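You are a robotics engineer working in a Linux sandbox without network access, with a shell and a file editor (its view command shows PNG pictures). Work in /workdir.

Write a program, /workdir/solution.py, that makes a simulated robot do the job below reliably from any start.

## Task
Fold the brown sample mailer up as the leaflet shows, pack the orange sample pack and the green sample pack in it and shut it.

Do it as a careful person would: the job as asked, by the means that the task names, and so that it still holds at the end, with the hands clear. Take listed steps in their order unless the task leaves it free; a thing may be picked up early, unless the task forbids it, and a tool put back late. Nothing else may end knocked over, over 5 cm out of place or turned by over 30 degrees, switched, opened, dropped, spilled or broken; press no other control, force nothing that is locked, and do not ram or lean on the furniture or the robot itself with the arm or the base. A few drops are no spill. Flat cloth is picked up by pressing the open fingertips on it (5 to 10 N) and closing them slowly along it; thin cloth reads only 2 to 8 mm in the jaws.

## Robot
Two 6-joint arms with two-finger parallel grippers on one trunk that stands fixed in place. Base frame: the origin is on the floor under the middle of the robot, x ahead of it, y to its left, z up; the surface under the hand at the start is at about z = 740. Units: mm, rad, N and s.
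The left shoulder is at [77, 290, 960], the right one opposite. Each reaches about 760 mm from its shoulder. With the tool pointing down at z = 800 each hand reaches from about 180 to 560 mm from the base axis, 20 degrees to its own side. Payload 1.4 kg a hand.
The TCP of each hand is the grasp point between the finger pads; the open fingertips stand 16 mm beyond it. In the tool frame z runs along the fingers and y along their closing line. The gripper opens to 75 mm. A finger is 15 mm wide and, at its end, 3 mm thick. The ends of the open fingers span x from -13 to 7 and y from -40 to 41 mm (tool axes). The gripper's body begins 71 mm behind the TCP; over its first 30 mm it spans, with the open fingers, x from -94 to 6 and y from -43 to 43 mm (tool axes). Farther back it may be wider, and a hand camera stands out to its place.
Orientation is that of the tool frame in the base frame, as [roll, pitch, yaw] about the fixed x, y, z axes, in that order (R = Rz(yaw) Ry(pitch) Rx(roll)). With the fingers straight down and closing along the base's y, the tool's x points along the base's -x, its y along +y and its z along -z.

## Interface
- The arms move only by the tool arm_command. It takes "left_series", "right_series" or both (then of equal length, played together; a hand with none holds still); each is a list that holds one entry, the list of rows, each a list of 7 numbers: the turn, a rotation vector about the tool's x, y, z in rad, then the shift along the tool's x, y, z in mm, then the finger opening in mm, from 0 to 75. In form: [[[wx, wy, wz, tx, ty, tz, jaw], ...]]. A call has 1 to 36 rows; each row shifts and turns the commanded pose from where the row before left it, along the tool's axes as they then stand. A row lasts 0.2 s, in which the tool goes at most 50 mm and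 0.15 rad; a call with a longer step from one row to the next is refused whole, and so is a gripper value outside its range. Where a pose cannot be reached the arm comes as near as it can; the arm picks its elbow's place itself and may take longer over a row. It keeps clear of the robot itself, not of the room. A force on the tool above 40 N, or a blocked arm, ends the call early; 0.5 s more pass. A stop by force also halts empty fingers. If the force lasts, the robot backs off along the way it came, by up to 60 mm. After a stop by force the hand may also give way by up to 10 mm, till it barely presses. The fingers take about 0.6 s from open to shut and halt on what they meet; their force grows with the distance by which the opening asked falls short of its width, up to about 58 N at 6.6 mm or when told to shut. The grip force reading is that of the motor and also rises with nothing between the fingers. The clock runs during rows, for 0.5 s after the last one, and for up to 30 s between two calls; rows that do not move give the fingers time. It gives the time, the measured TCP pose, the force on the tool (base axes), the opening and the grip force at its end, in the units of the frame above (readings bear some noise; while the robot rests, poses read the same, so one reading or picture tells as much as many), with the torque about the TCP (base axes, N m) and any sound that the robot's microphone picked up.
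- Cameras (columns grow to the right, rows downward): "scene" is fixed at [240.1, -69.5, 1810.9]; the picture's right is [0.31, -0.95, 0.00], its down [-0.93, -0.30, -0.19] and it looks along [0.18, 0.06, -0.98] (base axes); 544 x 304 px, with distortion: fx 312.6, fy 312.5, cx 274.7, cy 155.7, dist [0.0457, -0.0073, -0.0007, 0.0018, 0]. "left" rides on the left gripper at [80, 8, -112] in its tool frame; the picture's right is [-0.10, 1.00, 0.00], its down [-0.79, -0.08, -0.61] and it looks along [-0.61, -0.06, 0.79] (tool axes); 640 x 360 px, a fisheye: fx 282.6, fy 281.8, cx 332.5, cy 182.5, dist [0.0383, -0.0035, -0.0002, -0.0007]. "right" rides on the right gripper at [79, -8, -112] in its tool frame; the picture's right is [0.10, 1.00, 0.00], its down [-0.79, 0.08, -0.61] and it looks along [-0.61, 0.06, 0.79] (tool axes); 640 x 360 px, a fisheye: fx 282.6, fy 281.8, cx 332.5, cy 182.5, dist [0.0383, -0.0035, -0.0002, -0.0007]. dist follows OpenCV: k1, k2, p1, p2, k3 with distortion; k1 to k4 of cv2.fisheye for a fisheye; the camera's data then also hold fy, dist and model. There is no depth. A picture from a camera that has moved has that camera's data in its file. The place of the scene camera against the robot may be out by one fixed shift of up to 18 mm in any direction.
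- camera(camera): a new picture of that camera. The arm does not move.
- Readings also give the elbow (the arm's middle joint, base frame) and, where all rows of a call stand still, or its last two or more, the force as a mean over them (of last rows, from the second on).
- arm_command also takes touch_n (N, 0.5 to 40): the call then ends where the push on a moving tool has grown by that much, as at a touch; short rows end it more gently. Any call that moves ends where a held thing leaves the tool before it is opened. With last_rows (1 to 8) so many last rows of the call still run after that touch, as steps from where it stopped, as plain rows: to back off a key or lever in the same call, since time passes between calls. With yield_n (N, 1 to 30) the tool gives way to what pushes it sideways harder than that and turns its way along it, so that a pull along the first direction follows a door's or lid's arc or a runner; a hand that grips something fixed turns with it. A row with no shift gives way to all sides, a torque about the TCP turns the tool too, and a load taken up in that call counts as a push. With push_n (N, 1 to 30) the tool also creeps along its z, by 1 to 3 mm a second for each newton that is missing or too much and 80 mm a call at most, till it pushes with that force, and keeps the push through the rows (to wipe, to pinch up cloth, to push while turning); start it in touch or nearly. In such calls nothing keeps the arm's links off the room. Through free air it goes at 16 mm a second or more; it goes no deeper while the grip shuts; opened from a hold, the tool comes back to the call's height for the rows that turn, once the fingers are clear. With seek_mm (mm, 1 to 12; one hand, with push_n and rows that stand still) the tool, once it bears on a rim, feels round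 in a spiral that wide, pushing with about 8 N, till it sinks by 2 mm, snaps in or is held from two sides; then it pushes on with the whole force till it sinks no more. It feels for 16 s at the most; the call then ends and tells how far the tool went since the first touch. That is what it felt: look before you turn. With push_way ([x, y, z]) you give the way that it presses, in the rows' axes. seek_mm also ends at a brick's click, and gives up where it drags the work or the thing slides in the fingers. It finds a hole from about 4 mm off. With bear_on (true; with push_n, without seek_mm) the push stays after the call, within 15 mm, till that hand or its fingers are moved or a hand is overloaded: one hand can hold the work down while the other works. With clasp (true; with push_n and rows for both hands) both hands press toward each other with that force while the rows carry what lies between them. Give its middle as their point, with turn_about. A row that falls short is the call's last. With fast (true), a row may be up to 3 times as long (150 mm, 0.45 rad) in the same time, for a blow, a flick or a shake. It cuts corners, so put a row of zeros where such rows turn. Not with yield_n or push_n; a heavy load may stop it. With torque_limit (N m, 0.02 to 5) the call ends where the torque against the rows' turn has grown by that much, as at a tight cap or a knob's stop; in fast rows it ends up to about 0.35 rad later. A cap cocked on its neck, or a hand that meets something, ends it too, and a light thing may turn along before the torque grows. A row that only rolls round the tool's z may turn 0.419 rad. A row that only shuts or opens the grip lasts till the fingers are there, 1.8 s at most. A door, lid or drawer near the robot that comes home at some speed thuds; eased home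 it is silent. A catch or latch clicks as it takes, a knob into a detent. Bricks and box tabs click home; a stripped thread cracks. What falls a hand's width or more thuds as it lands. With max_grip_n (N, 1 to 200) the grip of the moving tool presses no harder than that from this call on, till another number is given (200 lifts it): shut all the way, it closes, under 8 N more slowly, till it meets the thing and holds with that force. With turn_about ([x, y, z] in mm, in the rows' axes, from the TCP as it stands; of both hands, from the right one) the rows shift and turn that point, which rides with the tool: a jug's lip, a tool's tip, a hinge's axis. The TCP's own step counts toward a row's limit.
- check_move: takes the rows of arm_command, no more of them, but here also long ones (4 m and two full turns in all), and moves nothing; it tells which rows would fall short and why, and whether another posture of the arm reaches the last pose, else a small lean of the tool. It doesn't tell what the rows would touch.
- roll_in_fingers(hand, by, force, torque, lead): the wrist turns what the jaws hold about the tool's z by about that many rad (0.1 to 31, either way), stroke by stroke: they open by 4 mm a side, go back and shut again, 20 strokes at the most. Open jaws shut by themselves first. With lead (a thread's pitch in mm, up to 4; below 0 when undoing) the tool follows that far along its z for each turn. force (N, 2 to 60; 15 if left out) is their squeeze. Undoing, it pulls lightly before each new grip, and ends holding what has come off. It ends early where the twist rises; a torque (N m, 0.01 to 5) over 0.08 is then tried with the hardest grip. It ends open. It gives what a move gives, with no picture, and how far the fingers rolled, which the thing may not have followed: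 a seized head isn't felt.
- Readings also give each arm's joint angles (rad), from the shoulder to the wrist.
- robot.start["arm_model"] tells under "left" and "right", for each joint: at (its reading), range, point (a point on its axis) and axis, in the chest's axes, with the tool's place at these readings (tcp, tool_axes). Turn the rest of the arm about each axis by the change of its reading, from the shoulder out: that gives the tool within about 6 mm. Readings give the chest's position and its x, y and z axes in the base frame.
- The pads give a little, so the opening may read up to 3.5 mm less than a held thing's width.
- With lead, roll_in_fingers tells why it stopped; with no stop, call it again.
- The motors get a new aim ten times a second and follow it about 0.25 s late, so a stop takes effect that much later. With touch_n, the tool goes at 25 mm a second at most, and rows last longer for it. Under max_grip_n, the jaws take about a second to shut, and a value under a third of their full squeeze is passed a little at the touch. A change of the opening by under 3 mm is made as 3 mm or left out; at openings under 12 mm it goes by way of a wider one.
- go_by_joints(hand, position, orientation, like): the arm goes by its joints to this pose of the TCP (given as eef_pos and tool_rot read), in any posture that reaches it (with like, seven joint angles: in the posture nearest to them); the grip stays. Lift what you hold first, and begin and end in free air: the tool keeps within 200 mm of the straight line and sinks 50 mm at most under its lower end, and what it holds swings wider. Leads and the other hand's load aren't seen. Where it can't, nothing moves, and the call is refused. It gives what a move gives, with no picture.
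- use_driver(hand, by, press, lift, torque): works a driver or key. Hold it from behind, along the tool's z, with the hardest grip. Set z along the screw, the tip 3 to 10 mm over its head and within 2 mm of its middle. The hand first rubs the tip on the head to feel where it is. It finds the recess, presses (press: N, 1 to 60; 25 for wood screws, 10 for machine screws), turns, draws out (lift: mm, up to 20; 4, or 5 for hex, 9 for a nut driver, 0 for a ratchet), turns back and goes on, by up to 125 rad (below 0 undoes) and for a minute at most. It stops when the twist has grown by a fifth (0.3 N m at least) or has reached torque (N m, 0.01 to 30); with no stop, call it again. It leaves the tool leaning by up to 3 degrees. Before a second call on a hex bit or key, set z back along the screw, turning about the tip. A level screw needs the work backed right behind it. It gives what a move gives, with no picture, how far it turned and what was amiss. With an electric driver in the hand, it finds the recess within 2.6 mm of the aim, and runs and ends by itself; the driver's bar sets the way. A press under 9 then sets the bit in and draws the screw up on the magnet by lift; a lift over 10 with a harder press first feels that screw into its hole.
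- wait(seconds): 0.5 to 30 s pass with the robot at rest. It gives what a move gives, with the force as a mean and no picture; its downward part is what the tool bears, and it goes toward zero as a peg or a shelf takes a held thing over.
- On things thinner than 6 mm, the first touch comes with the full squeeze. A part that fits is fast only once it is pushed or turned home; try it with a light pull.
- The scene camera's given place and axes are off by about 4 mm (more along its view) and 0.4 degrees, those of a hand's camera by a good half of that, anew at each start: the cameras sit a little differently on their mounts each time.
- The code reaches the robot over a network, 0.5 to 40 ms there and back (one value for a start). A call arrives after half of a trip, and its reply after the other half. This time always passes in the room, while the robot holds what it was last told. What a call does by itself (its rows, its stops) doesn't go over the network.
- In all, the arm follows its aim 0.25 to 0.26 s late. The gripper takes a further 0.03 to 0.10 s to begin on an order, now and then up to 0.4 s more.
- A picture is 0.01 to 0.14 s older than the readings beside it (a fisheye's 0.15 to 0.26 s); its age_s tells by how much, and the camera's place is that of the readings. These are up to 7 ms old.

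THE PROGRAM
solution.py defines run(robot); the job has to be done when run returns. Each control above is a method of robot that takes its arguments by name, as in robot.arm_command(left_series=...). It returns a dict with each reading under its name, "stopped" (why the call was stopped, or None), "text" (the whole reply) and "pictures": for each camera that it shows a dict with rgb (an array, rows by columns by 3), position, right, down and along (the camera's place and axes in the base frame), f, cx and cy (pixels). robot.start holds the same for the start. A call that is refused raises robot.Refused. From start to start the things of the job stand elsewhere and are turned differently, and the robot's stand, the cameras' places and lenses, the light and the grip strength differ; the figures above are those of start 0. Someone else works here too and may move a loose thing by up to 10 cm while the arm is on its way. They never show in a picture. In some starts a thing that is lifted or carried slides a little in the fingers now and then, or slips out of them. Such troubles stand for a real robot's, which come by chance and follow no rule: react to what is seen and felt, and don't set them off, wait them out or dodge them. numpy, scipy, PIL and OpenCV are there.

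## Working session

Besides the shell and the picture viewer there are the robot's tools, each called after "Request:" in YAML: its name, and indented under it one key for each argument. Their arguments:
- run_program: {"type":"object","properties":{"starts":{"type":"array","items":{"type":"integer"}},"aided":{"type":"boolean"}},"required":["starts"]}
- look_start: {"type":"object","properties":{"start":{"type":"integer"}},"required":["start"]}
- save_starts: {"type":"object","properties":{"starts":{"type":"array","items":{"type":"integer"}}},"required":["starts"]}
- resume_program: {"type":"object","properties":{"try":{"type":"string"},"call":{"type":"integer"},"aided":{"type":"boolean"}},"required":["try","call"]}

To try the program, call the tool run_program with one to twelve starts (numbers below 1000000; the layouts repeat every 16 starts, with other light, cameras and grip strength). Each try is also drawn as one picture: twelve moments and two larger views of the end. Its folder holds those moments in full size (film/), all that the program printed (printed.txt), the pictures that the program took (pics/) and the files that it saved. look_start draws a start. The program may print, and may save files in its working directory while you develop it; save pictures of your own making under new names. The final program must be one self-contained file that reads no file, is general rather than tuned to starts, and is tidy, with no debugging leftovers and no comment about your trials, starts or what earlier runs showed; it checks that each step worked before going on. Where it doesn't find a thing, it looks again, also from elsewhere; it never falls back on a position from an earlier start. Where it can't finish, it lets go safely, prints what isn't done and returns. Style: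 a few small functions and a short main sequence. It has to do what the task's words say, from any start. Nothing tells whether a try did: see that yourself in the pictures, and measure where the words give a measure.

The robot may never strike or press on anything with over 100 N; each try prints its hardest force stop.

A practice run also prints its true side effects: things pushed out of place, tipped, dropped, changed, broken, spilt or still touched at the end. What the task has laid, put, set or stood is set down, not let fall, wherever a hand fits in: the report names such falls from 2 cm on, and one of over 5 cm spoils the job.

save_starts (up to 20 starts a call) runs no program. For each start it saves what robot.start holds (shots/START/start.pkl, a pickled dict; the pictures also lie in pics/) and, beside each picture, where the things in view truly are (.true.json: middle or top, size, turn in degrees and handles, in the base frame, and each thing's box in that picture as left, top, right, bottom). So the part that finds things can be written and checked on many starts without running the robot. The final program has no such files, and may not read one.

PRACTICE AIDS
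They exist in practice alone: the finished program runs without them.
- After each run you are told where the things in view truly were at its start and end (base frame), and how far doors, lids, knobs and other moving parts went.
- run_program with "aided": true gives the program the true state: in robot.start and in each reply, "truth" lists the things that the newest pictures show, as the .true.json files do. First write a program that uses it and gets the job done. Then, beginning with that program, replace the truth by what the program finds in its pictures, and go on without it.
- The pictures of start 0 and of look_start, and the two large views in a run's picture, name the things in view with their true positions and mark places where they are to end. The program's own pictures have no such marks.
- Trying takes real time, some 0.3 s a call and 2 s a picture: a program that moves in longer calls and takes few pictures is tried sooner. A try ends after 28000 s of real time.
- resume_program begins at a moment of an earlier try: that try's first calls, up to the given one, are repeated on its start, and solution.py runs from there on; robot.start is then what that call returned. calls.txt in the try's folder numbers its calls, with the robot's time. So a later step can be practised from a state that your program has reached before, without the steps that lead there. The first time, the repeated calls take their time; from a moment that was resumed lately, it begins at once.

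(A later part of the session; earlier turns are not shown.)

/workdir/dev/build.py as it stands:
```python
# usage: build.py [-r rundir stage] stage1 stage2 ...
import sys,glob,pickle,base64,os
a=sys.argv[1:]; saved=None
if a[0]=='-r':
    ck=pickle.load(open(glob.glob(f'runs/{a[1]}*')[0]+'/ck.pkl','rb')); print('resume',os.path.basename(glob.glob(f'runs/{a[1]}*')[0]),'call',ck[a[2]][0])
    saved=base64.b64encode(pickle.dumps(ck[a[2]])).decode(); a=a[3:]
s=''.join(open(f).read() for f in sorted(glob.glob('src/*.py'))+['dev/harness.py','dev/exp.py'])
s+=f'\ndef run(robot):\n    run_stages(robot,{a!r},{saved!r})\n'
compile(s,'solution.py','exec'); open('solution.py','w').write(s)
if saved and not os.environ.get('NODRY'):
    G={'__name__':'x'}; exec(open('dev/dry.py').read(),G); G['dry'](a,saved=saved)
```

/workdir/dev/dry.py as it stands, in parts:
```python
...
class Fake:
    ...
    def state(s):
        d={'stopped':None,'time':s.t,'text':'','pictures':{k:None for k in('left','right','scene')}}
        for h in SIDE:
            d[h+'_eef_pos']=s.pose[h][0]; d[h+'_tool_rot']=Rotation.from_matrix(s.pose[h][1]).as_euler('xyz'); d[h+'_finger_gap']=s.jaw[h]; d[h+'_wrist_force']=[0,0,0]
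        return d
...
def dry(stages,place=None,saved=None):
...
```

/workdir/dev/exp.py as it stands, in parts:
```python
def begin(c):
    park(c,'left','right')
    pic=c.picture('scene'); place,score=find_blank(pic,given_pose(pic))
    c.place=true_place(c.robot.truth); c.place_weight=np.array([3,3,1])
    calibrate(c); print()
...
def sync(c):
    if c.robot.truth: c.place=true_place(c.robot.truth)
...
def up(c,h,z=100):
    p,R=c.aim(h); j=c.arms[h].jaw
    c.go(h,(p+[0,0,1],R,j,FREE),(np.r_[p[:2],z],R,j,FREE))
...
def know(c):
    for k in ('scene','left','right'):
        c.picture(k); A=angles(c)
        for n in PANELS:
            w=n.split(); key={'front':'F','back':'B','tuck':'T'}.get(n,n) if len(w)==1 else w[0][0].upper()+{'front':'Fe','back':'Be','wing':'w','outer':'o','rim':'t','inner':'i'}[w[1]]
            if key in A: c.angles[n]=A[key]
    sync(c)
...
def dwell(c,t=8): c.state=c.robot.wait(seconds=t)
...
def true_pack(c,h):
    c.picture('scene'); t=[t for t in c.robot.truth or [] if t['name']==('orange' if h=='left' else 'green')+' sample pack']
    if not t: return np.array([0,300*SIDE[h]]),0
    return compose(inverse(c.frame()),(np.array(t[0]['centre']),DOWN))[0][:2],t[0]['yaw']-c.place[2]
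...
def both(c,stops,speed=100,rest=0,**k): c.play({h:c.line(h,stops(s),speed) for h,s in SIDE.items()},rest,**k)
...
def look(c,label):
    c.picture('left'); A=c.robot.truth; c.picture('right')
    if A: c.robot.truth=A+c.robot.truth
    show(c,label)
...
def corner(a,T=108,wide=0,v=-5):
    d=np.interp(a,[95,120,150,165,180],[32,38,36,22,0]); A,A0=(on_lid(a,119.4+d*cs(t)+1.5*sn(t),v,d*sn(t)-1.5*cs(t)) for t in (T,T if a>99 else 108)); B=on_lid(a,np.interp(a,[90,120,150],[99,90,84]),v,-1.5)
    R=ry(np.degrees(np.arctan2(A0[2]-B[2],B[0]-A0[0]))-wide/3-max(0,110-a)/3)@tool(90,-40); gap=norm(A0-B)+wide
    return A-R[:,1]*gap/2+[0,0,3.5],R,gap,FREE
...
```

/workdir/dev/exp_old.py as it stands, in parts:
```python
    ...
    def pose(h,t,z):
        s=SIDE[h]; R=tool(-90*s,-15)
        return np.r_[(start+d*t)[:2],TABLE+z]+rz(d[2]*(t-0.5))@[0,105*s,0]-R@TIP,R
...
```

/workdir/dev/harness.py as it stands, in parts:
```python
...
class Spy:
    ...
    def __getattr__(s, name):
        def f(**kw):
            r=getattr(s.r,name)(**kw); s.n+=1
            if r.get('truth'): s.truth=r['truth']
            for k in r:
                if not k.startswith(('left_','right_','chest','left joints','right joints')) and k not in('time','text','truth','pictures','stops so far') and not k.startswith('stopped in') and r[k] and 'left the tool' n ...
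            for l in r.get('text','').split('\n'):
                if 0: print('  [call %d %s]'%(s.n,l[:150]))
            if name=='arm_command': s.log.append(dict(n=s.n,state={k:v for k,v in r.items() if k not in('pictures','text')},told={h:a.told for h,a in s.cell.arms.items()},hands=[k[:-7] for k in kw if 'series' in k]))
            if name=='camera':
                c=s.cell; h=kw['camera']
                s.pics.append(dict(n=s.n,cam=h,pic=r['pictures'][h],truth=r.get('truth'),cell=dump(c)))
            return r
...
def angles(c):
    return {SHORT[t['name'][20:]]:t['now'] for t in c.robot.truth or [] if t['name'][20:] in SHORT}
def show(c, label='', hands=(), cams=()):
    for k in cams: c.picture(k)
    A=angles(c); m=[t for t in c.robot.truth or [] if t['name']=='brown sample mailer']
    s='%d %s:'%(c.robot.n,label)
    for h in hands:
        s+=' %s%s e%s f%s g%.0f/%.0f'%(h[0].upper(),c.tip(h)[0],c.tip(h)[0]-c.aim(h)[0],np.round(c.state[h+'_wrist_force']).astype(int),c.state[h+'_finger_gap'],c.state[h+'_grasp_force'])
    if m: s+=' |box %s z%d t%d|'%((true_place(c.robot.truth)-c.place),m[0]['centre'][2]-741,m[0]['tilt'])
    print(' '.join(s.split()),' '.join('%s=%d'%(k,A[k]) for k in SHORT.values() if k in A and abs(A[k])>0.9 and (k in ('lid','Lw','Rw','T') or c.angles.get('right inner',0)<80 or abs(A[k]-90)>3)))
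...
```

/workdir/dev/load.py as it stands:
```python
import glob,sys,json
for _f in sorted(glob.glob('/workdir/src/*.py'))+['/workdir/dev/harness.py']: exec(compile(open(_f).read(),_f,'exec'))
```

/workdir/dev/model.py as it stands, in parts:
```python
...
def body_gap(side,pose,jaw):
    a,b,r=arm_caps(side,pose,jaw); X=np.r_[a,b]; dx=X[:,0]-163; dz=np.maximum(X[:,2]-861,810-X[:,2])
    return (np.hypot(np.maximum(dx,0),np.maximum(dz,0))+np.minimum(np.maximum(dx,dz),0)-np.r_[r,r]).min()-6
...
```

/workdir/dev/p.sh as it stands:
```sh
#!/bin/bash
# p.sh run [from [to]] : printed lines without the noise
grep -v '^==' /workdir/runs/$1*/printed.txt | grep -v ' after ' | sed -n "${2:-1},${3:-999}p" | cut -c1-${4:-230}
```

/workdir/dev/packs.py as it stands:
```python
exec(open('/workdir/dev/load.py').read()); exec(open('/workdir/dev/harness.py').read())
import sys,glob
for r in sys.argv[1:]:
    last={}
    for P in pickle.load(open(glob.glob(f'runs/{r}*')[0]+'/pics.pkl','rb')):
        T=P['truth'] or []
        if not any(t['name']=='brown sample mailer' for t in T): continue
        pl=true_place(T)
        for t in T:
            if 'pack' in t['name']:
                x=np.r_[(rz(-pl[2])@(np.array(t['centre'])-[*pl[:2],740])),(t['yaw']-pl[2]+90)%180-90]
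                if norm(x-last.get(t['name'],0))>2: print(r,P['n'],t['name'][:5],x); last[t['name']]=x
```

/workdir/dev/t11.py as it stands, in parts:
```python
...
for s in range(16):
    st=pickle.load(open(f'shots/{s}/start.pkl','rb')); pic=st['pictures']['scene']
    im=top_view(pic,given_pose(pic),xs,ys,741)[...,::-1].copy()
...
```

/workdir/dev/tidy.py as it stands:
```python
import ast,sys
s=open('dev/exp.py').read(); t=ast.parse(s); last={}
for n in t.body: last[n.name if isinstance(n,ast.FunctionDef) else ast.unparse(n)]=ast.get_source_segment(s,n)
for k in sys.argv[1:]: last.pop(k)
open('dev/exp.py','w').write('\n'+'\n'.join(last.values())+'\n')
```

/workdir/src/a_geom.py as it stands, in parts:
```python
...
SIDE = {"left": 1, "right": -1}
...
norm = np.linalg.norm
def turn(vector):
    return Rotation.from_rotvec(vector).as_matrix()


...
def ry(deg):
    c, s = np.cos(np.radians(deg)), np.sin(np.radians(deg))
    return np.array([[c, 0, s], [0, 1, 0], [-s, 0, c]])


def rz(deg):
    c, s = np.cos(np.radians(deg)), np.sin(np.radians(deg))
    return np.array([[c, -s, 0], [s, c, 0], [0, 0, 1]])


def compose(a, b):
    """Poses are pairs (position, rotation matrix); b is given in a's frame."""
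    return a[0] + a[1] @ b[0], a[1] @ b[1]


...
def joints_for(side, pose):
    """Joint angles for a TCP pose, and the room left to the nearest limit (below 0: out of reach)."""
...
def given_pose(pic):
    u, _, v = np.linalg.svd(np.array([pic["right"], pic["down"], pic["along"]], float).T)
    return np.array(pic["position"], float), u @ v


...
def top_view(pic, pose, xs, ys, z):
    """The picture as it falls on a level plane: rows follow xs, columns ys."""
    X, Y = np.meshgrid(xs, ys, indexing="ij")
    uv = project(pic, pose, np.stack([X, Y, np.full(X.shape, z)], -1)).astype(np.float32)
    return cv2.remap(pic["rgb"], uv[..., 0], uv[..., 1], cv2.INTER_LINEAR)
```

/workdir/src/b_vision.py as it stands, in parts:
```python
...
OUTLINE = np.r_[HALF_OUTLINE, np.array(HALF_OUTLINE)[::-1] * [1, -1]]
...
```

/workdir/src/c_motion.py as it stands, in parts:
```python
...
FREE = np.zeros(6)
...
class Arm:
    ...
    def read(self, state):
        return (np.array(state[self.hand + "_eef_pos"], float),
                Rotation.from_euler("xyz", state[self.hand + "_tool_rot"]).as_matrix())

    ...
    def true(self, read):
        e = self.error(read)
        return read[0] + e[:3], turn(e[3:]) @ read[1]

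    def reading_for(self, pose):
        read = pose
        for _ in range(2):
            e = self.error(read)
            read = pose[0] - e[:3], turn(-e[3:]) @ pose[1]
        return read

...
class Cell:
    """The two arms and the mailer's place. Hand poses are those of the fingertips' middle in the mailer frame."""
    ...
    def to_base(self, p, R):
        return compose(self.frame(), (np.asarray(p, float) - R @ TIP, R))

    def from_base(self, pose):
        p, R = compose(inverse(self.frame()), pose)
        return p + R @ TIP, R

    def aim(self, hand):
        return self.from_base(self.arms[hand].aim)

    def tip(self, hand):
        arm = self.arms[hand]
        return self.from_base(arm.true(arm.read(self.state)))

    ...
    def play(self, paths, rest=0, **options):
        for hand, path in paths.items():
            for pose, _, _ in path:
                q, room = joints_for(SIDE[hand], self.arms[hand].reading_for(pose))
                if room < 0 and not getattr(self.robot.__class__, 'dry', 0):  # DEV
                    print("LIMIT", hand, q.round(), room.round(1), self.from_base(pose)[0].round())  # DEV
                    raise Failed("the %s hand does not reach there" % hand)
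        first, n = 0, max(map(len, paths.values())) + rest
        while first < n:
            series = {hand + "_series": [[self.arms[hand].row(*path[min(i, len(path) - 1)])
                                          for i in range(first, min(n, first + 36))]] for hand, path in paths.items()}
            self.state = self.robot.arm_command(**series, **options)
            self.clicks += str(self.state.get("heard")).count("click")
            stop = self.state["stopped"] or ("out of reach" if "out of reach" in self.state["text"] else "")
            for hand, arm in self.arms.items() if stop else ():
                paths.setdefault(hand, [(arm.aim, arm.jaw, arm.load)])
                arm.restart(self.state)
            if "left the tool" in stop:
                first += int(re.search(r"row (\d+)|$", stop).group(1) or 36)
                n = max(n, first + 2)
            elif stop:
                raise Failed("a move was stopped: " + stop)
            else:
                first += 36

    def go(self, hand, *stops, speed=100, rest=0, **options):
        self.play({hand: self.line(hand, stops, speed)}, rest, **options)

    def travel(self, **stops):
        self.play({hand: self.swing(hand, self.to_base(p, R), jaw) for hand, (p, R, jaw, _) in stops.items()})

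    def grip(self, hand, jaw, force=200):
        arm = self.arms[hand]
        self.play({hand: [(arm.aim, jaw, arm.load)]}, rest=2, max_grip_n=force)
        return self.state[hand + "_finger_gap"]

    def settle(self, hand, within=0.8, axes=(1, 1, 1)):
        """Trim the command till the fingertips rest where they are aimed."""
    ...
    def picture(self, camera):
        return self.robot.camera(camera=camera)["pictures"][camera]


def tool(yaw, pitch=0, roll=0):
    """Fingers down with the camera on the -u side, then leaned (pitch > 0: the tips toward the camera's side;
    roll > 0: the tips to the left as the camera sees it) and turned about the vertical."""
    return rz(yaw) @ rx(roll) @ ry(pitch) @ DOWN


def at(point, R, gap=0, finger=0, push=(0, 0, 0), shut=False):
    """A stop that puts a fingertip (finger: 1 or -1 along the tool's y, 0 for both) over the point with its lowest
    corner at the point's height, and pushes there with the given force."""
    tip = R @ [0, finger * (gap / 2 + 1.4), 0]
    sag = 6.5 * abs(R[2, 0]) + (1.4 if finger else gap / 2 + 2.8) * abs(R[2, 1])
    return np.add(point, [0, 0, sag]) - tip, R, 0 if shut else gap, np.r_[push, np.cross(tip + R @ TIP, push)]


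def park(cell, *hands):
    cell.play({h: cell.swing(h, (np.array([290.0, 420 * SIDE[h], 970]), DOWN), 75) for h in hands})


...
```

```bash
cd /workdir && ls shots/0 shots/0/pics && python3 - <<'EOF'
import json,glob
for s in range(16):
    T={}
    for f in glob.glob(f'shots/{s}/pics/*.true.json'):
        d=json.load(open(f)); d=d if isinstance(d,list) else d.get('things',d)
        for t in d: T[t['name']]=t
    print(s,'; '.join('%s %d,%d/%d'%(n.replace(' sample','')[:11],t['centre'][0],t['centre'][1],t.get('yaw',0)+90*(n=='brown sample mailer')) for n,t in sorted(T.items()) if not n.startswith('brown sample mailer ') and 'centre' in t))
print({n:t.get('size') for n,t in T.items() if not n.startswith('brown sample mailer ')})
EOF
grep -n "def drag" -A16 dev/exp_old.py | cut -c1-250
```

```text
shots/0:
pics
start.pkl

shots/0/pics:
000_left.json
000_left.png
000_left.true.json
000_right.json
000_right.png
000_right.true.json
000_scene.json
000_scene.png
000_scene.true.json
0 brown maile 307,-7/0; green pack 406,-346/161; orange pack 333,301/-58
1 brown maile 429,80/35; green pack 472,-198/24; orange pack 452,429/130
2 brown maile 274,-6/9; green pack 369,-250/-146; orange pack 301,367/-69
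3 brown maile 327,114/30; green pack 425,-227/4; orange pack 319,405/-79
4 brown maile 332,-63/-17; green pack 399,-352/117; orange pack 383,291/150
5 brown maile 268,-54/-19; green pack 264,-337/-18; orange pack 359,372/47
6 brown maile 453,-95/-57; green pack 380,-372/84; orange pack 387,337/98
7 brown maile 289,22/18; green pack 360,-331/-131; orange pack 337,409/54
8 brown maile 374,146/-38; green pack 417,-227/-145; orange pack 479,496/142
9 brown maile 432,-1/-17; green pack 498,-291/67; orange pack 491,312/59
10 brown maile 390,101/12; green pack 466,-183/16; orange pack 412,478/130
11 brown maile 399,15/17; green pack 445,-364/-105; orange pack 562,434/109
12 brown maile 395,174/-14; green pack 424,-245/32; orange pack 400,529/-176
13 brown maile 425,74/-37; green pack 478,-289/107; orange pack 496,451/141
14 brown maile 376,-46/-4; green pack 453,-280/-113; orange pack 389,332/-132
15 brown maile 391,93/-18; green pack 363,-279/155; orange pack 458,483/11
{'brown sample mailer': [196.0, 123.0, 3.0], 'orange sample pack': [100.0, 45.0, 19.0], 'green sample pack': [100.0, 45.0, 19.0]}
183:def drag_test(c):
184-    hold(c,'left',30,0,tool(-30),j=75,z=-3)
185-    c.go('left',([85,15,-3],None,None),speed=40); show(c,'drag',['left']); c.go('left',([85,15,60],None,None)); sync(c)
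186-    if not c.robot.truth: c.place+=[55,10,0]
187-def sn(a): return np.sin(np.radians(a))
188-def cs(a): return np.cos(np.radians(a))
189-def crease_test(c):
190-    hold(c,'left',0,30,tool(-30,0,-35),z=-14)
191-    h='right'; R=tool(90,0,-6); v=-60; j=24; off=[0,j/2,0]; sync(c)
192-    c.play({h:c.swing(h,c.to_base([-100,v,120],R),j)})
193-    c.go(h,at([-128,v,4],R,off,j)); c.settle(h,1.0)
194-    c.go(h,at([-126,v,-3],R,off,j),at([-110,v,-3],R,off,j),speed=15); show(c,'edge',[h])
195-    for t in (2,6,12,20,30,45):
196-        c.go(h,at([-61.5-(62.5-14)*cs(t),v,60*sn(t)-2],R,off,j),speed=20); show(c,t,[h])
197-    c.go(h,at([-80,v,48],R,off,j),speed=20); show(c,60,[h])
198-    c.go(h,at([-80,v,90],R,off,j),speed=50); show(c,'up',[h])
199-    R=tool(90,-15)
--
306:def drag(c,goal=(390,0,0),z=0):
307-    start=c.place.copy(); d=np.array(goal)-start
308-    def pose(h,t,z):
309-        s=SIDE[h]; R=tool(-90*s,-15)
310-        return np.r_[(start+d*t)[:2],TABLE+z]+rz(d[2]*(t-0.5))@[0,105*s,0]-R@TIP,R
311-    c.play({h:c.swing(h,pose(h,0,60),0)+[(pose(h,0,zz),0) for zz in (40,20,10,6,3,z)] for h in SIDE},rest=1); show(c,'down',SIDE)
312-    n=int(max(norm(d[:2]),abs(d[2])*2)/10)+2
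313-    c.play({h:[(pose(h,t,z),0) for t in np.linspace(0,1,n)] for h in SIDE}); c.place=np.array(goal,float); show(c,'dragged',SIDE)
314-    c.play({h:[(pose(h,1,zz),0) for zz in (4,10,30,60,90)] for h in SIDE}); show(c,'up'); sync(c); park(c,*SIDE)
315-def spat_test(c):
316-    hold(c,'right',0,-50,tool(30,0,0),j=40,z=-7); sync(c)
317-    h='left'; j=60; off=[0,30,0]
318-    c.play({h:c.swing(h,c.to_base([0,220,100],tool(15,0,-65)),j)})
319-    for lean,u,edge in ((68,88,151),(50,88,151),(68,0,228),(68,33,231)):
320-        R=tool(15,0,-lean); sync(c); print('--',lean,u)
321-        c.go(h,at([u,edge+8,25],R,off,j),at([u,edge+8,7],R,off,j)); c.settle(h,1.5)
322-        for d,z in [(-6,-3),(3,-3),(8,-3),(16,-3),(16,12)]:
```

```bash
cd /workdir && cat > dev/lay.py <<'EOF'
exec(open('/workdir/dev/load.py').read()); import pickle
ims=[]
xs,ys=np.arange(950,50,-4.),np.arange(800,-800,-4.)
for s in range(16):
    st=pickle.load(open(f'shots/{s}/start.pkl','rb')); pic=st['pictures']['scene']
    v=top_view(pic,given_pose(pic),xs,ys,740)[...,::-1].copy()
    cv2.polylines(v,[np.int32(np.c_[(800-OUTLINE[:,1])/4,(950-380-OUTLINE[:,0])/4])],True,(0,0,255))
    for y in (480,-480): cv2.circle(v,((800-y)//4,(950-350)//4),12,(255,0,0))
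    cv2.putText(v,str(s),(3,14),0,0.5,(0,0,255),2); ims.append(v)
cv2.imwrite('v/a.png',np.vstack([np.hstack(ims[i:i+4]) for i in range(0,16,4)]))
EOF
python3 dev/lay.py
```

```text
(no output)
```

View /workdir/v/a.png

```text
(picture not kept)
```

```bash
cd /workdir && cat >> dev/exp.py <<'EOF'

def room(c,h,stop): return joints_for(SIDE[h],c.arms[h].reading_for(c.to_base(*stop[:2])))[1]
def take(c,h):
    p,yaw=true_pack(c,h)
    R,pitch=max(((tool(yaw+k,pitch,roll),pitch) for roll in (0,-12,12) for pitch in (-25,-10,5,20) for k in (0,180)),key=lambda o:min(8,*(room(c,h,at([*p,z],o[0],75)) for z in (4,90))))
    c.travel(**{h:at([*p,90],R,75)}); c.go(h,at([*p,30],R,75)); c.go(h,at([*p,5],R,75),speed=50); c.settle(h,1.5); show(c,'around',[h],[h])
    c.grip(h,0,10); return p,R,pitch
def set_aside(c,h):
    p,R,pitch=take(c,h); q,Q=c.from_base((np.array([360,440,800.] if h=='left' else [400,-385,800.]),tool(0,pitch)))
    c.go(h,at([*p,20],R),at([*q[:2],20],Q)); c.go(h,at([*q[:2],5],Q),speed=40,rest=1); c.grip(h,70); c.go(h,at([*q[:2],70],Q,70)); show(c,'aside',[h],[h]); park(c,h)
def drag(c,goal=(380,0,0),f=8):
    for _ in range(3):
        c.picture('scene'); sync(c); start=c.place.copy(); d=np.array(goal)-start; print('off',d)
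        if norm(d*[1,1,3])<5: break
        P=lambda s,z,f=0,t=0: at(rz(-d[2]/2-start[2])@[0,100*s,z],tool(-90*s-start[2]-d[2]*t,-20),push=(0,0,-f))
        c.travel(**{h:P(s,60) for h,s in SIDE.items()}); both(c,lambda s:[P(s,12)]); both(c,lambda s:[P(s,4),P(s,3,f)],30); show(c,'down',SIDE)
        paths={h:[] for h in SIDE}
        for t in np.linspace(0,1,int(norm(d*[1,1,2])/10)+3):
            c.place=start+d*t
            for h,s in SIDE.items(): paths[h].append((c.to_base(*P(s,3,f,t)[:2]),0,c.arms[h].load))
        c.play(paths,rest=1); show(c,'dragged',SIDE); both(c,lambda s:[P(s,4,0,1),P(s,60,0,1)]); park(c,*SIDE)
def prepare(c):
    begin(c)
    for h in SIDE: set_aside(c,h)
def stow(c,h):
    s=SIDE[h]; c.picture('scene'); sync(c); p,R,pitch=take(c,h); c.go(h,at([*p,90],R)); show(c,'lifted',[h],[h])
    P=lambda u,z,lean,j=0,v=0:at([u,v,z],ry(lean)@tool(-90*s,pitch),0)[:2]+(j,FREE)
    c.travel(**{h:P(-10,100,0,v=230*s)}); c.go(h,P(0,95,0),P(20*s,80,-15*s)); show(c,'over',[h],[h]); c.go(h,P(27*s,40,-15*s)); c.go(h,P(27*s,13,-15*s),speed=40); show(c,'down',[h],[h])
    u,lean=(28,-15) if s>0 else (-13,0)
    c.go(h,P(u,9-lean/4,lean),speed=30,rest=1); c.grip(h,50); c.go(h,P(u+lean/4,30,lean,50),P(u+lean,95,lean,50)); show(c,'placed',[h],[h]); c.go(h,P(-10,110,0,50,230*s)); park(c,h); print(true_pack(c,h))
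def release(c,h):
    s=SIDE[h]; R=tool(0,-47); c.go(h,at([24,95*s,14],R,c.arms[h].jaw),speed=20); c.grip(h,30); c.go(h,at([-10,95*s,100],R,30),at([-30,230*s,120],tool(-20*s,-20),30)); park(c,h); show(c,'released',[h],['scene'])
def shut(c):
    know(c); a=c.angles['back']+c.angles['lid']; h='right'; L=ry(15)@tool(-90,-35)
    c.travel(right=at([20,-180,215],tool(90,-35),60),left=at([70,190,120],L)); look(c,'ready')
    c.go(h,(corner(a,45,22)[0]+[-30,-60,22],*corner(a,45,22)[1:]),(corner(a,45,22)[0]+[8,0,22],*corner(a,45,22)[1:])); c.go(h,*[corner(a,T,w) for T,w in ((45,22),(65,18),(80,8),(90,0))],speed=40); c.angles['tuck']=90; look(c,'on')
    for b in (100,110,120,130,140,150,157,165,172,178):
        if b==140: c.go('left',at([115,40,60],L),at([105,-8,35],L)); c.go('left',at([65,-8,35],L,push=(-3,0,0)),speed=40); look(c,'block')
        T=np.interp(b,[130,140,158,178],[90,122,122,90]); c.angles.update({'lid':b-90,'tuck':T,'left wing':88,'right wing':88}); c.go(h,corner((a+b)/2,T),corner(b,T),speed=40); a=b; show(c,b,[h],[h])
        if norm(c.tip(h)[0]-c.aim(h)[0])>25: return
def home(c):
    h='right'; R=tool(90,-30); L=ry(15)@tool(-90,-35); j=c.arms[h].jaw
    c.go('left',at([80,-8,35],L),speed=30); c.go('left',at([105,30,50],L),at([70,190,120],L)); c.go(h,at([-50,-5,90],R,j),at([-42,0,80],R),speed=40); show(c,'off',[h],[h])
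    for f in (5,12,20): c.go(h,at([-42,0,66],R,push=(0,0,-f)),speed=30,rest=2); show(c,f,[h],[h])
    up(c,h,120); dwell(c,10); look(c,'end')
EOF
python3 dev/tidy.py; python3 dev/build.py -r 079 "latch(c,'right')" "release(c,'right')" "release(c,'left')" "stow(c,'left')" "stow(c,'right')" "clamp(c,'left')" "carry(c,'left',(390,5,-2))" bend_tuck "unclamp(c,'left')" bend_wings shut home
```

```text
resume 079_start15 call 269
released {rfin:right front ear: -3, rfin:right back ear: -4, rfin:right outer: -4, rfin:right rim: -3, rfin:right inner: -4}
released {lfin:left front ear: -4, lfin:left back ear: -3, lfin:left outer: -4, lfin:left rim: -3, lfin:left inner: -4}
(array([  0, 300]), 0)
(array([   0, -300]), 0)
clamped {lfin:front: 2, lfin:left front ear: -3, lfin:left outer: -3, lfin:left rim: -4, lfin:left inner: -3}
carried {lfin:front: 2, lfin:left front ear: -3, lfin:left outer: -4, lfin:left rim: -4, lfin:left inner: -3}
has tuck {rfin:tuck: -2}
bent {rfin:tuck: -3}
raised {roomr: 3, rfin:tuck: -3}
open {roomr: 3}
{'lid': 0, 'tuck': 60, 'left wing': 1.4, 'right wing': None}
released {lfin:front: 2, lfin:left front ear: -3, lfin:left outer: -3, lfin:left rim: -4, lfin:left inner: -3}
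has wings {lfin:left wing: 0, rfin:right wing: 2}
off {lfin:left wing: -4}
pinch {lfin:lid: 0, lfin:tuck: 1, lfin:left wing: 0}
off {rfin:right wing: -4}
pinch {rfin:lid: 0, rfin:tuck: 1, rfin:right wing: 0}
off {lfin:lid: 2, rfin:lid: 2}
on {rfin:lid: 1, rfin:tuck: -1}
100 {rfin:tuck: 2}
110 {rfin:lid: 1, rfin:tuck: 2}
120 {rfin:lid: 2}
130 {rfin:tuck: 2}
block {lfin:back: -1, lfin:lid: 1}
140 {rfin:lid: 2, rfin:tuck: -2}
150 {rfin:lid: 2, rfin:tuck: -3}
157 {rfin:tuck: -3}
165 {rfin:lid: -4, rfin:tuck: -3}
172 {rfin:lid: -4, rfin:tuck: -3}
178 {rfin:lid: 0, rfin:tuck: 0}
5 {rfin:lid: 0}
12 {rfin:lid: 0}
20 {rfin:lid: 0}
end {rfin:lid: 1}
time 212
```

Request:
resume_program:
  try: "079_start15"
  call: 269
  aided: true

```text
start 15: the program ran to its end; ended at 653 s after 165 calls; force stops 0; side effects: sample mailer flap is still touched; picture: runs/095_start15/film.png
truly, at the start (base frame, mm): brown sample mailer middle [391.0, 93.0, 741.0], turned -108.0 degrees; orange sample pack middle [458.0, 483.0, 749.0], turned 11.0 degrees; brown sample mailer inside top [394.0, 92.0, 743.0], turned -108.0 degrees; green sample pack middle [363.0, -279.0, 749.0], turned 155.0 degrees; brown sample mailer right inner wall middle [331.0, -96.0, 741.0], turned to 0.0 degrees (shut 90.0, open 0.0); brown sample mailer right wall top middle [341.0, -64.0, 741.0], turned to 0.0 degrees (shut 90.0, open 0.0); brown sample mailer right outer wall middle [352.0, -31.0, 741.0], turned to 0.0 degrees (shut 90.0, open 0.0); brown sample mailer left front ear middle [340.0, 238.0, 741.0], turned to -0.0 degrees (shut 90.0, open 0.0); brown sample mailer right front ear middle [266.0, 4.0, 741.0], turned to -0.0 degrees (shut 90.0, open 0.0); brown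 sample mailer right back ear middle [441.0, -51.0, 741.0], turned to 0.0 degrees (shut 90.0, open 0.0); brown sample mailer left outer wall middle [430.0, 217.0, 741.0], turned to 0.0 degrees (shut 90.0, open 0.0); brown sample mailer front wall middle [302.0, 121.0, 741.0], turned to 0.0 degrees (shut 90.0, open 0.0); brown sample mailer left wall top middle [440.0, 251.0, 741.0], turned to 0.0 degrees (shut 90.0, open 0.0); brown sample mailer left inner wall middle [451.0, 283.0, 741.0], turned to 0.0 degrees (shut 90.0, open 0.0); brown sample mailer right lid wing middle [534.0, -68.0, 741.0], turned to 0.0 degrees (shut 90.0, open 0.0); brown sample mailer left back ear middle [515.0, 183.0, 741.0], turned to 0.0 degrees (shut 90.0, open 0.0)
truly, at the end (base frame, mm): brown sample mailer middle [408.0, 8.0, 741.0], turned -92.0 degrees; orange sample pack middle [442.0, 8.0, 752.0], turned -91.0 degrees; green sample pack middle [386.0, 5.0, 752.0], turned -89.0 degrees; brown sample mailer tuck flap middle [365.0, 9.0, 875.0], turned to 84.6 degrees (shut 90.0, open 0.0); brown sample mailer lid middle [428.0, 7.0, 848.0], turned to 42.1 degrees (shut 90.0, open 0.0); brown sample mailer right lid wing middle [406.0, -79.0, 833.0], turned to 91.1 degrees (shut 90.0, open 0.0); brown sample mailer right wall top middle [404.0, -88.0, 805.0], turned to 87.9 degrees (shut 90.0, open 0.0); brown sample mailer front wall middle [346.0, 10.0, 773.0], turned to 89.5 degrees (shut 90.0, open 0.0); brown sample mailer left lid wing middle [413.0, 93.0, 833.0], turned to 93.5 degrees (shut 90.0, open 0.0); brown sample mailer right inner wall middle [404.0, -84.0, 774.0], turned to 91.5 degrees (shut 90.0, open 0.0); brown sample mailer right front ear middle [370.0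, -86.0, 772.0], turned to 89.5 degrees (shut 90.0, open 0.0); brown sample mailer right outer wall middle [404.0, -91.0, 773.0], turned to 89.6 degrees (shut 90.0, open 0.0); brown sample mailer left wall top middle [412.0, 103.0, 805.0], turned to 86.9 degrees (shut 90.0, open 0.0); brown sample mailer back wall middle [469.0, 5.0, 773.0], turned to 90.9 degrees (shut 90.0, open 0.0); brown sample mailer left outer wall middle [412.0, 106.0, 773.0], turned to 89.6 degrees (shut 90.0, open 0.0); brown sample mailer left inner wall middle [412.0, 99.0, 774.0], turned to 92.4 degrees (shut 90.0, open 0.0)
truly, parts that move: brown sample mailer right inner wall turns from 90 (shut) to 0 (open) degrees: 0 at the start, -0.3 to 127.8 on the way, 91.5 at the end; brown sample mailer right wall top turns from 90 (shut) to 0 (open) degrees: 0 at the start, -0.2 to 89.5 on the way, 87.9 at the end; brown sample mailer right outer wall turns from 90 (shut) to 0 (open) degrees: 0 at the start, -0.1 to 90.5 on the way, 89.6 at the end; brown sample mailer left front ear turns from 90 (shut) to 0 (open) degrees: -0 at the start, -67.6 to 161.5 on the way, 89.5 at the end; brown sample mailer right front ear turns from 90 (shut) to 0 (open) degrees: -0 at the start, -67.6 to 158.8 on the way, 89.5 at the end; brown sample mailer right back ear turns from 90 (shut) to 0 (open) degrees: 0 at the start, -78.9 to 156.2 on the way, 89.6 at the end; brown sample mailer left outer wall turns from 90 (shut) to 0 (open) degrees: 0 at the start, -0.1 to 90.5 on the way, 89.6 at the end; brown sample mailer front wall turns from 90 (shut) to 0 (open) degrees: 0 at the start, 0 to 157.6 on the way, 89.5 at the end
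 22.6 -172.9 200.1] e[ 6. -2.9 3.3] f[ 0 2 -4] g55/0 |box [ 1.1 -3.1 -0.9] z1 t0| lid=2 Lw=1 T=57
{'lid': 2.8, 'tuck': 57.6, 'left wing': 1.3, 'right wing': 0.0}
366 after bend_tuck: |box [0. 0. 0.] z1 t0| lid=2 Lw=1 T=57
== unclamp(c,'left') call 366 t 565.2
370 released: L[-41.6 220.5 116.1] e[-1.6 0.5 1.1] f[ 3 -2 -1] g36/0 |box [ 0.4 -0.6 0.5] z0 t0| lid=2 Lw=1 T=57
371 after unclamp(c,'left'): |box [ 0.4 -0.6 0.5] z0 t0| lid=2 Lw=1 T=57
== bend_wings call 371 t 571.0
379 has wings: L[ 48.7 121.4 126.3] e[-1.4 -0.3 0.3] f[ 4 1 -1] g3/14 R[ 50. -121.9 125.1] e[-0.1 -0.3 -0.9] f[4 0 1] g3/22 |box [ 2. -2. 0.] z1 t1| lid=2 Lw=13 Rw=14 T=57
384 bent: |box [ 5.5 -0.8 -0.6] z1 t0| lid=2 Lw=117 Rw=19 T=57
389 off: |box [2.5 1. 0. ] z1 t0| lid=3 Lw=66 Rw=19 T=57
391 pinch: L[ 51.4 53.5 125.3] e[ 0.8 1.5 -3.7] f[-4 3 1] g19/1 |box [ 5.5 -5.2 1.1] z1 t0| lid=3 Lw=152 Rw=22 T=57
393 : |box [ 5.5 -5.4 1.2] z1 t0| lid=3 Lw=152 Rw=22 T=57
397 bent: |box [ 6.5 -0.5 -0. ] z1 t0| lid=3 Lw=155 Rw=117 T=57
402 off: |box [ 7.5 -9.5 0.6] z1 t1| lid=2 Lw=150 Rw=67 T=57
404 pinch: R[ 55.7 -55.6 125.6] e[ 5. -3.6 -3.5] f[-4 -3 0] g18/1 |box [ 6.2 -0.1 -0.4] z1 t0| Lt=86 lid=2 Lw=156 Rw=154 T=57
406 : |box [ 6.2 -0.1 -0.4] z1 t0| Lt=86 lid=2 Lw=156 Rw=154 T=57
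409 dwelt: |box [ 6.5 0.1 -0. ] z0 t0| Lt=86 lid=2 Lw=156 Rw=154 T=57
412 off: |box [9.5 0.7 0. ] z0 t0| Lt=86 Lw=93 Rw=91 T=57
415 later: |box [9.5 0.8 0. ] z0 t0| Lt=86 Lw=93 Rw=91 T=57
416 after bend_wings: |box [9.5 0.8 0. ] z0 t0| Lt=86 Lw=93 Rw=91 T=57
== shut call 416 t 639.1
422 ready: |box [0. 0.2 0.1] z0 t0| Lt=86 Lw=93 Rw=91 T=57
426 on: |box [0.2 0.7 0.2] z0 t0| Lt=86 lid=7 Lw=93 Rw=91 T=76
428 100: R[ 29.2 -4.8 174.3] e[0.6 0.2 1. ] f[-6 -2 -1] g44/0 |box [ 3.7 4.3 -0.3] z0 t0| Lt=86 lid=16 Lw=93 Rw=91 T=76
430 110: R[ 5.1 -7.3 162.2] e[-4.8 -2.3 -0.6] f[5 1 2] g47/0 |box [ 3.5 3.9 -0.3] z0 t0| Lt=86 lid=26 Lw=93 Rw=91 T=77
432 120: R[-11. -7.9 147.6] e[-4.9 -2.9 -2.7] f[3 1 1] g50/1 |box [ 4. 4.2 -0.5] z0 t0| Lt=86 lid=34 Lw=93 Rw=91 T=83
434 130: R[-20. -6.5 135.2] e[-1.6 -1.5 -1.4] f[3 1 2] g50/0 |box [ 5.5 4.9 -0.3] z0 t0| Lt=86 lid=42 Lw=93 Rw=91 T=84
LIMIT left [ 22.  80.  14.  84.  52. -67.] -4.9 [115.  40.  64.]
Traceback (most recent call last):
  File "solution.py", line 566, in run_stages
  File "<string>", line 1, in <module>
  File "solution.py", line 756, in shut
  File "solution.py", line 421, in go
  File "solution.py", line 401, in play
<run_path>.Failed: the left hand does not reach there
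```

```bash
cd /workdir && dev/p.sh 095 1 16 200; python3 dev/packs.py 095; cat > dev/range.py <<'EOF'
# range.py 'angles' stage... : least joint room / body gap for shifted places
__name__='x'; exec(open('/workdir/dev/dry.py').read())
import io,contextlib
def fast(s,**kw):
    hs=[h for h in SIDE if h+'_series' in kw]
    for i in range(len(kw[hs[0]+'_series'][0])):
        for h in hs:
            r=kw[h+'_series'][0][i]; s.pose[h]=compose(s.pose[h],(np.array(r[3:6]),turn(r[:3]))); s.jaw[h]=r[6]; a=s.cell.arms[h]; P=a.reading_for(a.aims.pop(0))
            s.worst[h[0]]=min(s.worst.get(h[0],99),joints_for(SIDE[h],P)[1])
            if i%4==0: s.worst['b']=min(s.worst.get('b',99),body_gap(SIDE[h],P,r[6]))
    return s.state()
Fake.arm_command=fast
def show(*a,**k): pass
for name in sys.argv[2:]:
    out=[]
    for pl in [(x,0,0) for x in (350,365,380,395,410)]+[(380,15,0),(380,-15,0),(380,0,4),(380,0,-4)]:
        c=Cell(Fake()); c.robot.cell=c; c.place=np.array(pl,float); c.angles=eval(sys.argv[1])
        with contextlib.redirect_stdout(io.StringIO()):
            for n in name.split(';'): eval(n if '(' in n else n+'(c)')
        w=c.robot.worst; out.append('%s:%d/%d%s'%(','.join(str(k) for k in pl).replace(',0,0','').replace('380,',''),w.get('l',99),w.get('r',99),'(b%d)'%w['b'] if w['b']<15 else ''))
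    print(name[:24],' '.join(out))
EOF
python3 dev/range.py "{'back':90,'lid':1}" bend_wings "shut;home"; python3 dev/range.py "{'back':90,'lid':-42}" "clamp(c,'left');bend_tuck;unclamp(c,'left')" "stow(c,'left');stow(c,'right')"
```

```text
274 released: R[ -67.7 -456.8 214.4] e[ 4.3 -1.9 0.5] f[-3 2 0] g75/0 |box [1.3 0.6 0.1] z0 t0| lid=-40 Lw=1
280 released: L[-137.4 383.2 214.5] e[8.3 1.3 0.5] f[ 1 1 -3] g75/0 |box [-3.6 1.2 1. ] z0 t0| Lw=1
291 around: L[ 29.2 458.9 8.5] e[1.1 0.8 0.8] f[ 2 0 -1] g75/0 |box [0. 0. 0.] z0 t0| Lw=1
294 lifted: L[ 30. 458.5 92.7] e[ 1.9 0.4 -0. ] f[ 0 0 -2] g44/11 |box [0. 0. 0.] z0 t0| Lw=1
297 over: L[10.6 4.2 81.8] e[-9.4 4.2 -1.6] f[ 4 -2 0] g44/11 |box [ 0. 0.2 -0.5] z0 t0| lid=-40
300 down: L[21.2 3. 14.8] e[-5.8 3. -1.5] f[ 1 -1 1] g44/11 |box [ 0. 0.2 -0.5] z0 t0| lid=-40
304 placed: L[ 12.3 -1.2 100.7] e[-0.7 -1.2 2.3] f[ 0 0 -2] g50/0 |box [ 0. 0.2 -0.5] z0 t0| lid=-40
(array([26. ,  0.8]), np.float64(-89.0))
318 around: R[ -15.7 -308.6 7.3] e[-2.2 0.1 -0.4] f[ 2 0 -2] g75/0 |box [ 0. 0.2 -0.5] z0 t0| lid=-40
321 lifted: R[ -14.4 -309.3 94.7] e[-0.9 -0.6 1.9] f[-1 0 -2] g44/11 |box [-0.1 0.3 -0.4] z0 t0| lid=-40
324 over: R[-18. 1. 79.4] e[ 2. 1. -3.9] f[-5 -3 0] g44/11 |box [ 0. 0.2 -0.5] z0 t0| lid=-40
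327 down: R[-30.8 -1.1 14.6] e[-3.8 -1.1 -1.8] f[2 0 7] g44/11 |box [ 0. 0.2 -0.5] z0 t0| 
331 placed: R[-11.1 2.9 96.2] e[ 1.9 2.9 -1.6] f[ 0 0 -3] g50/0 |box [ 0. 0. -1.4] z0 t0| lid=-40
(array([-16.1,   0.9]), np.float64(-91.0))
340 clamped: L[-20.4 94.8 34.1] e[-2.4 -0.2 -0.9] f[-1 0 12] g9/34 |box [-1.1 1.4 -1. ] z1 t0| lid=-41 Lw=1
343 carried: L[-19.6 92.5 36.1] e[-1.2 -0.9 1.1] f[-1 3 2] g9/34 |box [1.4 0.9 0.3] z1 t0| lid=-41 Lw=1
095 274 orang [ 15.7 458.7   9.   15.9]
095 274 green [ -13.3 -308.7    9.   -20.1]
095 280 orang [ 28.1 458.1   9.   15. ]
095 294 orang [ 33.3 455.4  95.   15. ]
095 297 orang [ 13.7   3.8  88.  -89.5]
095 297 green [ -10.6 -309.1    9.   -20.5]
095 300 orang [ 20.9   2.4  21.  -89.5]
095 304 orang [ 26.    0.8  12.  -88.5]
095 307 green [ -13.5 -308.7    9.   -21. ]
095 318 green [ -10.6 -309.1    9.   -20.5]
095 321 green [  -9.1 -308.9   97.   -20.6]
095 324 green [-20.3   3.2  82.  -89.5]
095 327 green [-30.   -0.6  18.  -89.5]
095 331 orang [ 36.9   2.5  12.  -89.6]
095 331 green [-16.1   0.5  12.  -89.6]
095 340 orang [37.   2.4 13.  90. ]
095 353 green [-16.5   0.8  13.   89.9]
095 358 orang [ 37.4   2.   13.  -89.5]
095 358 green [-16.6   0.7  13.  -89.5]
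095 379 green [-16.   -1.6  13.  -86. ]
095 392 green [-18.5  -1.9  13.  -86.2]
095 396 orang [ 34.9   2.2  13.  -89. ]
095 405 green [-21.1  -2.7  13.  -86.6]
bend_wings 350:1/1 365:4/4 380:7/7 395:10/10 410:13/13 15,0:5/8 -15,0:8/5 0,4:5/8 0,-4:8/5
shut;home 350:14/14 365:11/14 380:7/12 395:-6/7 410:-20/-4 15,0:7/13 -15,0:1/12 0,4:14/5 0,-4:-5/15
clamp(c,'left');bend_tuc 350:12/3(b-18) 365:13/5(b-8) 380:16/5(b6) 395:18/-6 410:20/-7 15,0:14/7(b6) -15,0:17/0(b6) 0,4:15/-13(b-3) 0,-4:17/4
stow(c,'left');stow(c,'r 350:13/13 365:13/13 380:13/13 395:13/13 410:13/13 15,0:13/13 -15,0:13/13 0,4:13/13 0,-4:13/13
```

```bash
cd /workdir && sed -i 's/if room < 0 and not getattr/if room < -12 and not getattr/' src/c_motion.py && sed -i 's/L=ry(15)@tool(-90,-35)/L=ry(15)@tool(-88,-40)/' dev/exp.py && python3 dev/range.py "{'back':90,'lid':1}" "shut;home"; python3 dev/build.py -r 095 bend_tuck "carry(c,'left',(366,0,0))" "unclamp(c,'left')" bend_wings shut home | grep -v "fin:[a-z ]*: -\?[0-9]}$"
```

```text
shut;home 350:14/14 365:14/14 380:11/12 395:8/7 410:-5/-4 15,0:9/13 -15,0:13/12 0,4:14/5 0,-4:4/15
resume 095_start15 call 366
time 113
```

Request:
resume_program:
  try: "095_start15"
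  call: 366
  aided: true

```text
start 15: the program ran to its end; ended at 571 s after 6 calls; force stops 0; side effects: none; picture: runs/096_start15/film.png
truly, at the start (base frame, mm): brown sample mailer middle [391.0, 93.0, 741.0], turned -108.0 degrees; orange sample pack middle [458.0, 483.0, 749.0], turned 11.0 degrees; brown sample mailer inside top [394.0, 92.0, 743.0], turned -108.0 degrees; green sample pack middle [363.0, -279.0, 749.0], turned 155.0 degrees; brown sample mailer right inner wall middle [331.0, -96.0, 741.0], turned to 0.0 degrees (shut 90.0, open 0.0); brown sample mailer right wall top middle [341.0, -64.0, 741.0], turned to 0.0 degrees (shut 90.0, open 0.0); brown sample mailer right outer wall middle [352.0, -31.0, 741.0], turned to 0.0 degrees (shut 90.0, open 0.0); brown sample mailer left front ear middle [340.0, 238.0, 741.0], turned to -0.0 degrees (shut 90.0, open 0.0); brown sample mailer right front ear middle [266.0, 4.0, 741.0], turned to -0.0 degrees (shut 90.0, open 0.0); brown sample mailer right back ear middle [441.0, -51.0, 741.0], turned to 0.0 degrees (shut 90.0, open 0.0); brown sample mailer left outer wall middle [430.0, 217.0, 741.0], turned to 0.0 degrees (shut 90.0, open 0.0); brown sample mailer front wall middle [302.0, 121.0, 741.0], turned to 0.0 degrees (shut 90.0, open 0.0); brown sample mailer left wall top middle [440.0, 251.0, 741.0], turned to 0.0 degrees (shut 90.0, open 0.0); brown sample mailer left inner wall middle [451.0, 283.0, 741.0], turned to 0.0 degrees (shut 90.0, open 0.0); brown sample mailer right lid wing middle [534.0, -68.0, 741.0], turned to 0.0 degrees (shut 90.0, open 0.0); brown sample mailer left back ear middle [515.0, 183.0, 741.0], turned to 0.0 degrees (shut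 90.0, open 0.0)
truly, at the end (base frame, mm): brown sample mailer middle [368.0, 3.0, 741.0], turned -88.0 degrees; orange sample pack middle [405.0, 7.0, 752.0], turned -88.0 degrees; brown sample mailer inside top [372.0, 3.0, 743.0], turned -88.0 degrees; green sample pack middle [352.0, 4.0, 752.0], turned -88.0 degrees; brown sample mailer left front ear middle [331.0, 97.0, 772.0], turned to 89.5 degrees (shut 90.0, open 0.0); brown sample mailer left wall top middle [365.0, 99.0, 805.0], turned to 87.0 degrees (shut 90.0, open 0.0); brown sample mailer left outer wall middle [365.0, 102.0, 773.0], turned to 89.6 degrees (shut 90.0, open 0.0); brown sample mailer left inner wall middle [365.0, 95.0, 774.0], turned to 92.3 degrees (shut 90.0, open 0.0); brown sample mailer left back ear middle [399.0, 99.0, 771.0], turned to 89.6 degrees (shut 90.0, open 0.0); brown sample mailer front wall middle [306.0, 1.0, 773.0], turned to 89.2 degrees (shut 90.0, open 0.0); brown sample mailer right lid wing middle [429.0, -105.0, 865.0], turned to 0.0 degrees (shut 90.0, open 0.0); brown sample mailer left lid wing middle [422.0, 116.0, 865.0], turned to 1.3 degrees (shut 90.0, open 0.0); brown sample mailer back wall middle [429.0, 5.0, 773.0], turned to 90.7 degrees (shut 90.0, open 0.0); brown sample mailer lid middle [426.0, 5.0, 864.0], turned to 2.0 degrees (shut 90.0, open 0.0); brown sample mailer right wall top middle [371.0, -92.0, 805.0], turned to 88.0 degrees (shut 90.0, open 0.0); brown sample mailer tuck flap middle [399.0, 4.0, 938.0], turned to 57.6 degrees (shut 90.0, open 0.0)
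truly, parts that move: brown sample mailer right inner wall turns from 90 (shut) to 0 (open) degrees: 0 at the start, 0 to 91.3 on the way, 91.3 at the end; brown sample mailer right wall top turns from 90 (shut) to 0 (open) degrees: 0 at the start, 0 to 89.5 on the way, 88 at the end; brown sample mailer right outer wall turns from 90 (shut) to 0 (open) degrees: 0 at the start, 0 to 90 on the way, 89.6 at the end; brown sample mailer left front ear turns from 90 (shut) to 0 (open) degrees: -0 at the start, -0 to 90 on the way, 89.5 at the end; brown sample mailer right front ear turns from 90 (shut) to 0 (open) degrees: -0 at the start, -0 to 89.6 on the way, 89.5 at the end; brown sample mailer right back ear turns from 90 (shut) to 0 (open) degrees: 0 at the start, 0 to 0 on the way, 0 at the end; brown sample mailer left outer wall turns from 90 (shut) to 0 (open) degrees: 0 at the start, 0 to 90.4 on the way, 89.6 at the end; brown sample mailer front wall turns from 90 (shut) to 0 (open) degrees: 0 at the start, 0 to 89.2 on the way, 89.2 at the end
== carry(c,'left',(366,0,0)) call 366 t 565.2
368 carried: L[-20.2 94.2 37.3] e[ 1.6 -1.3 2.3] f[1 3 0] g9/34 |box [3.3 3.9 1.2] z1 t1| lid=2 Lw=1 T=57
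369 after carry(c,'left',(366,0,0)): |box [3.3 3.9 1.2] z1 t1| lid=2 Lw=1 T=57
== unclamp(c,'left') call 369 t 568.0
  [call 372 left hand out of reach, approached as far as the arm can: row 1 (row 1: the arm would meet the robot's body; short by 12]
Traceback (most recent call last):
  File "solution.py", line 566, in run_stages
  File "<string>", line 1, in <module>
  File "solution.py", line 729, in unclamp
  File "solution.py", line 421, in go
  File "solution.py", line 416, in play
<run_path>.Failed: a move was stopped: out of reach
```

```bash
cd /workdir && cat >> dev/exp.py <<'EOF'

def unclamp(c,h):
    s=SIDE[h]; p,R=c.aim(h); c.go(h,(p,R,0,FREE)); c.grip(h,36); c.go(h,at([-14,95*s,75],tool(0,-44),36),at([-14,220*s,90],tool(0,-44),36)); show(c,'released',[h],['scene'])
EOF
python3 dev/tidy.py; python3 dev/build.py -r 095 bend_tuck "carry(c,'left',(370,0,0))" "unclamp(c,'left')" bend_wings shut home | grep -E "body|room|cam|arm|table|time"
```

```text
carried {body: 3, lfin:front: 0, lfin:left front ear: -4, lfin:left back ear: 1, lfin:left outer: -4, lfin:left rim: -4, lfin:left inner: -4}
released {body: 3, lfin:front: 0, lfin:left front ear: -3, lfin:left outer: -4, lfin:left rim: -3, lfin:left inner: -3}
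off {rooml: 0, lfin:left wing: -3}
off {roomr: 2, rfin:right wing: -4}
time 113
```

```bash
cd /workdir && python3 dev/build.py -r 095 bend_tuck "carry(c,'left',(376,0,-1))" "unclamp(c,'left')" bend_wings shut home | grep -E "body|room|cam|arm|table|time" | cut -c1-60
```

```text
carried {body: 10, lfin:front: 0, lfin:left front ear: -4, l
released {body: 10, lfin:front: 0, lfin:left front ear: -3, 
off {rooml: 1, lfin:left wing: -3}
off {roomr: 3, rfin:right wing: -4}
time 113
```

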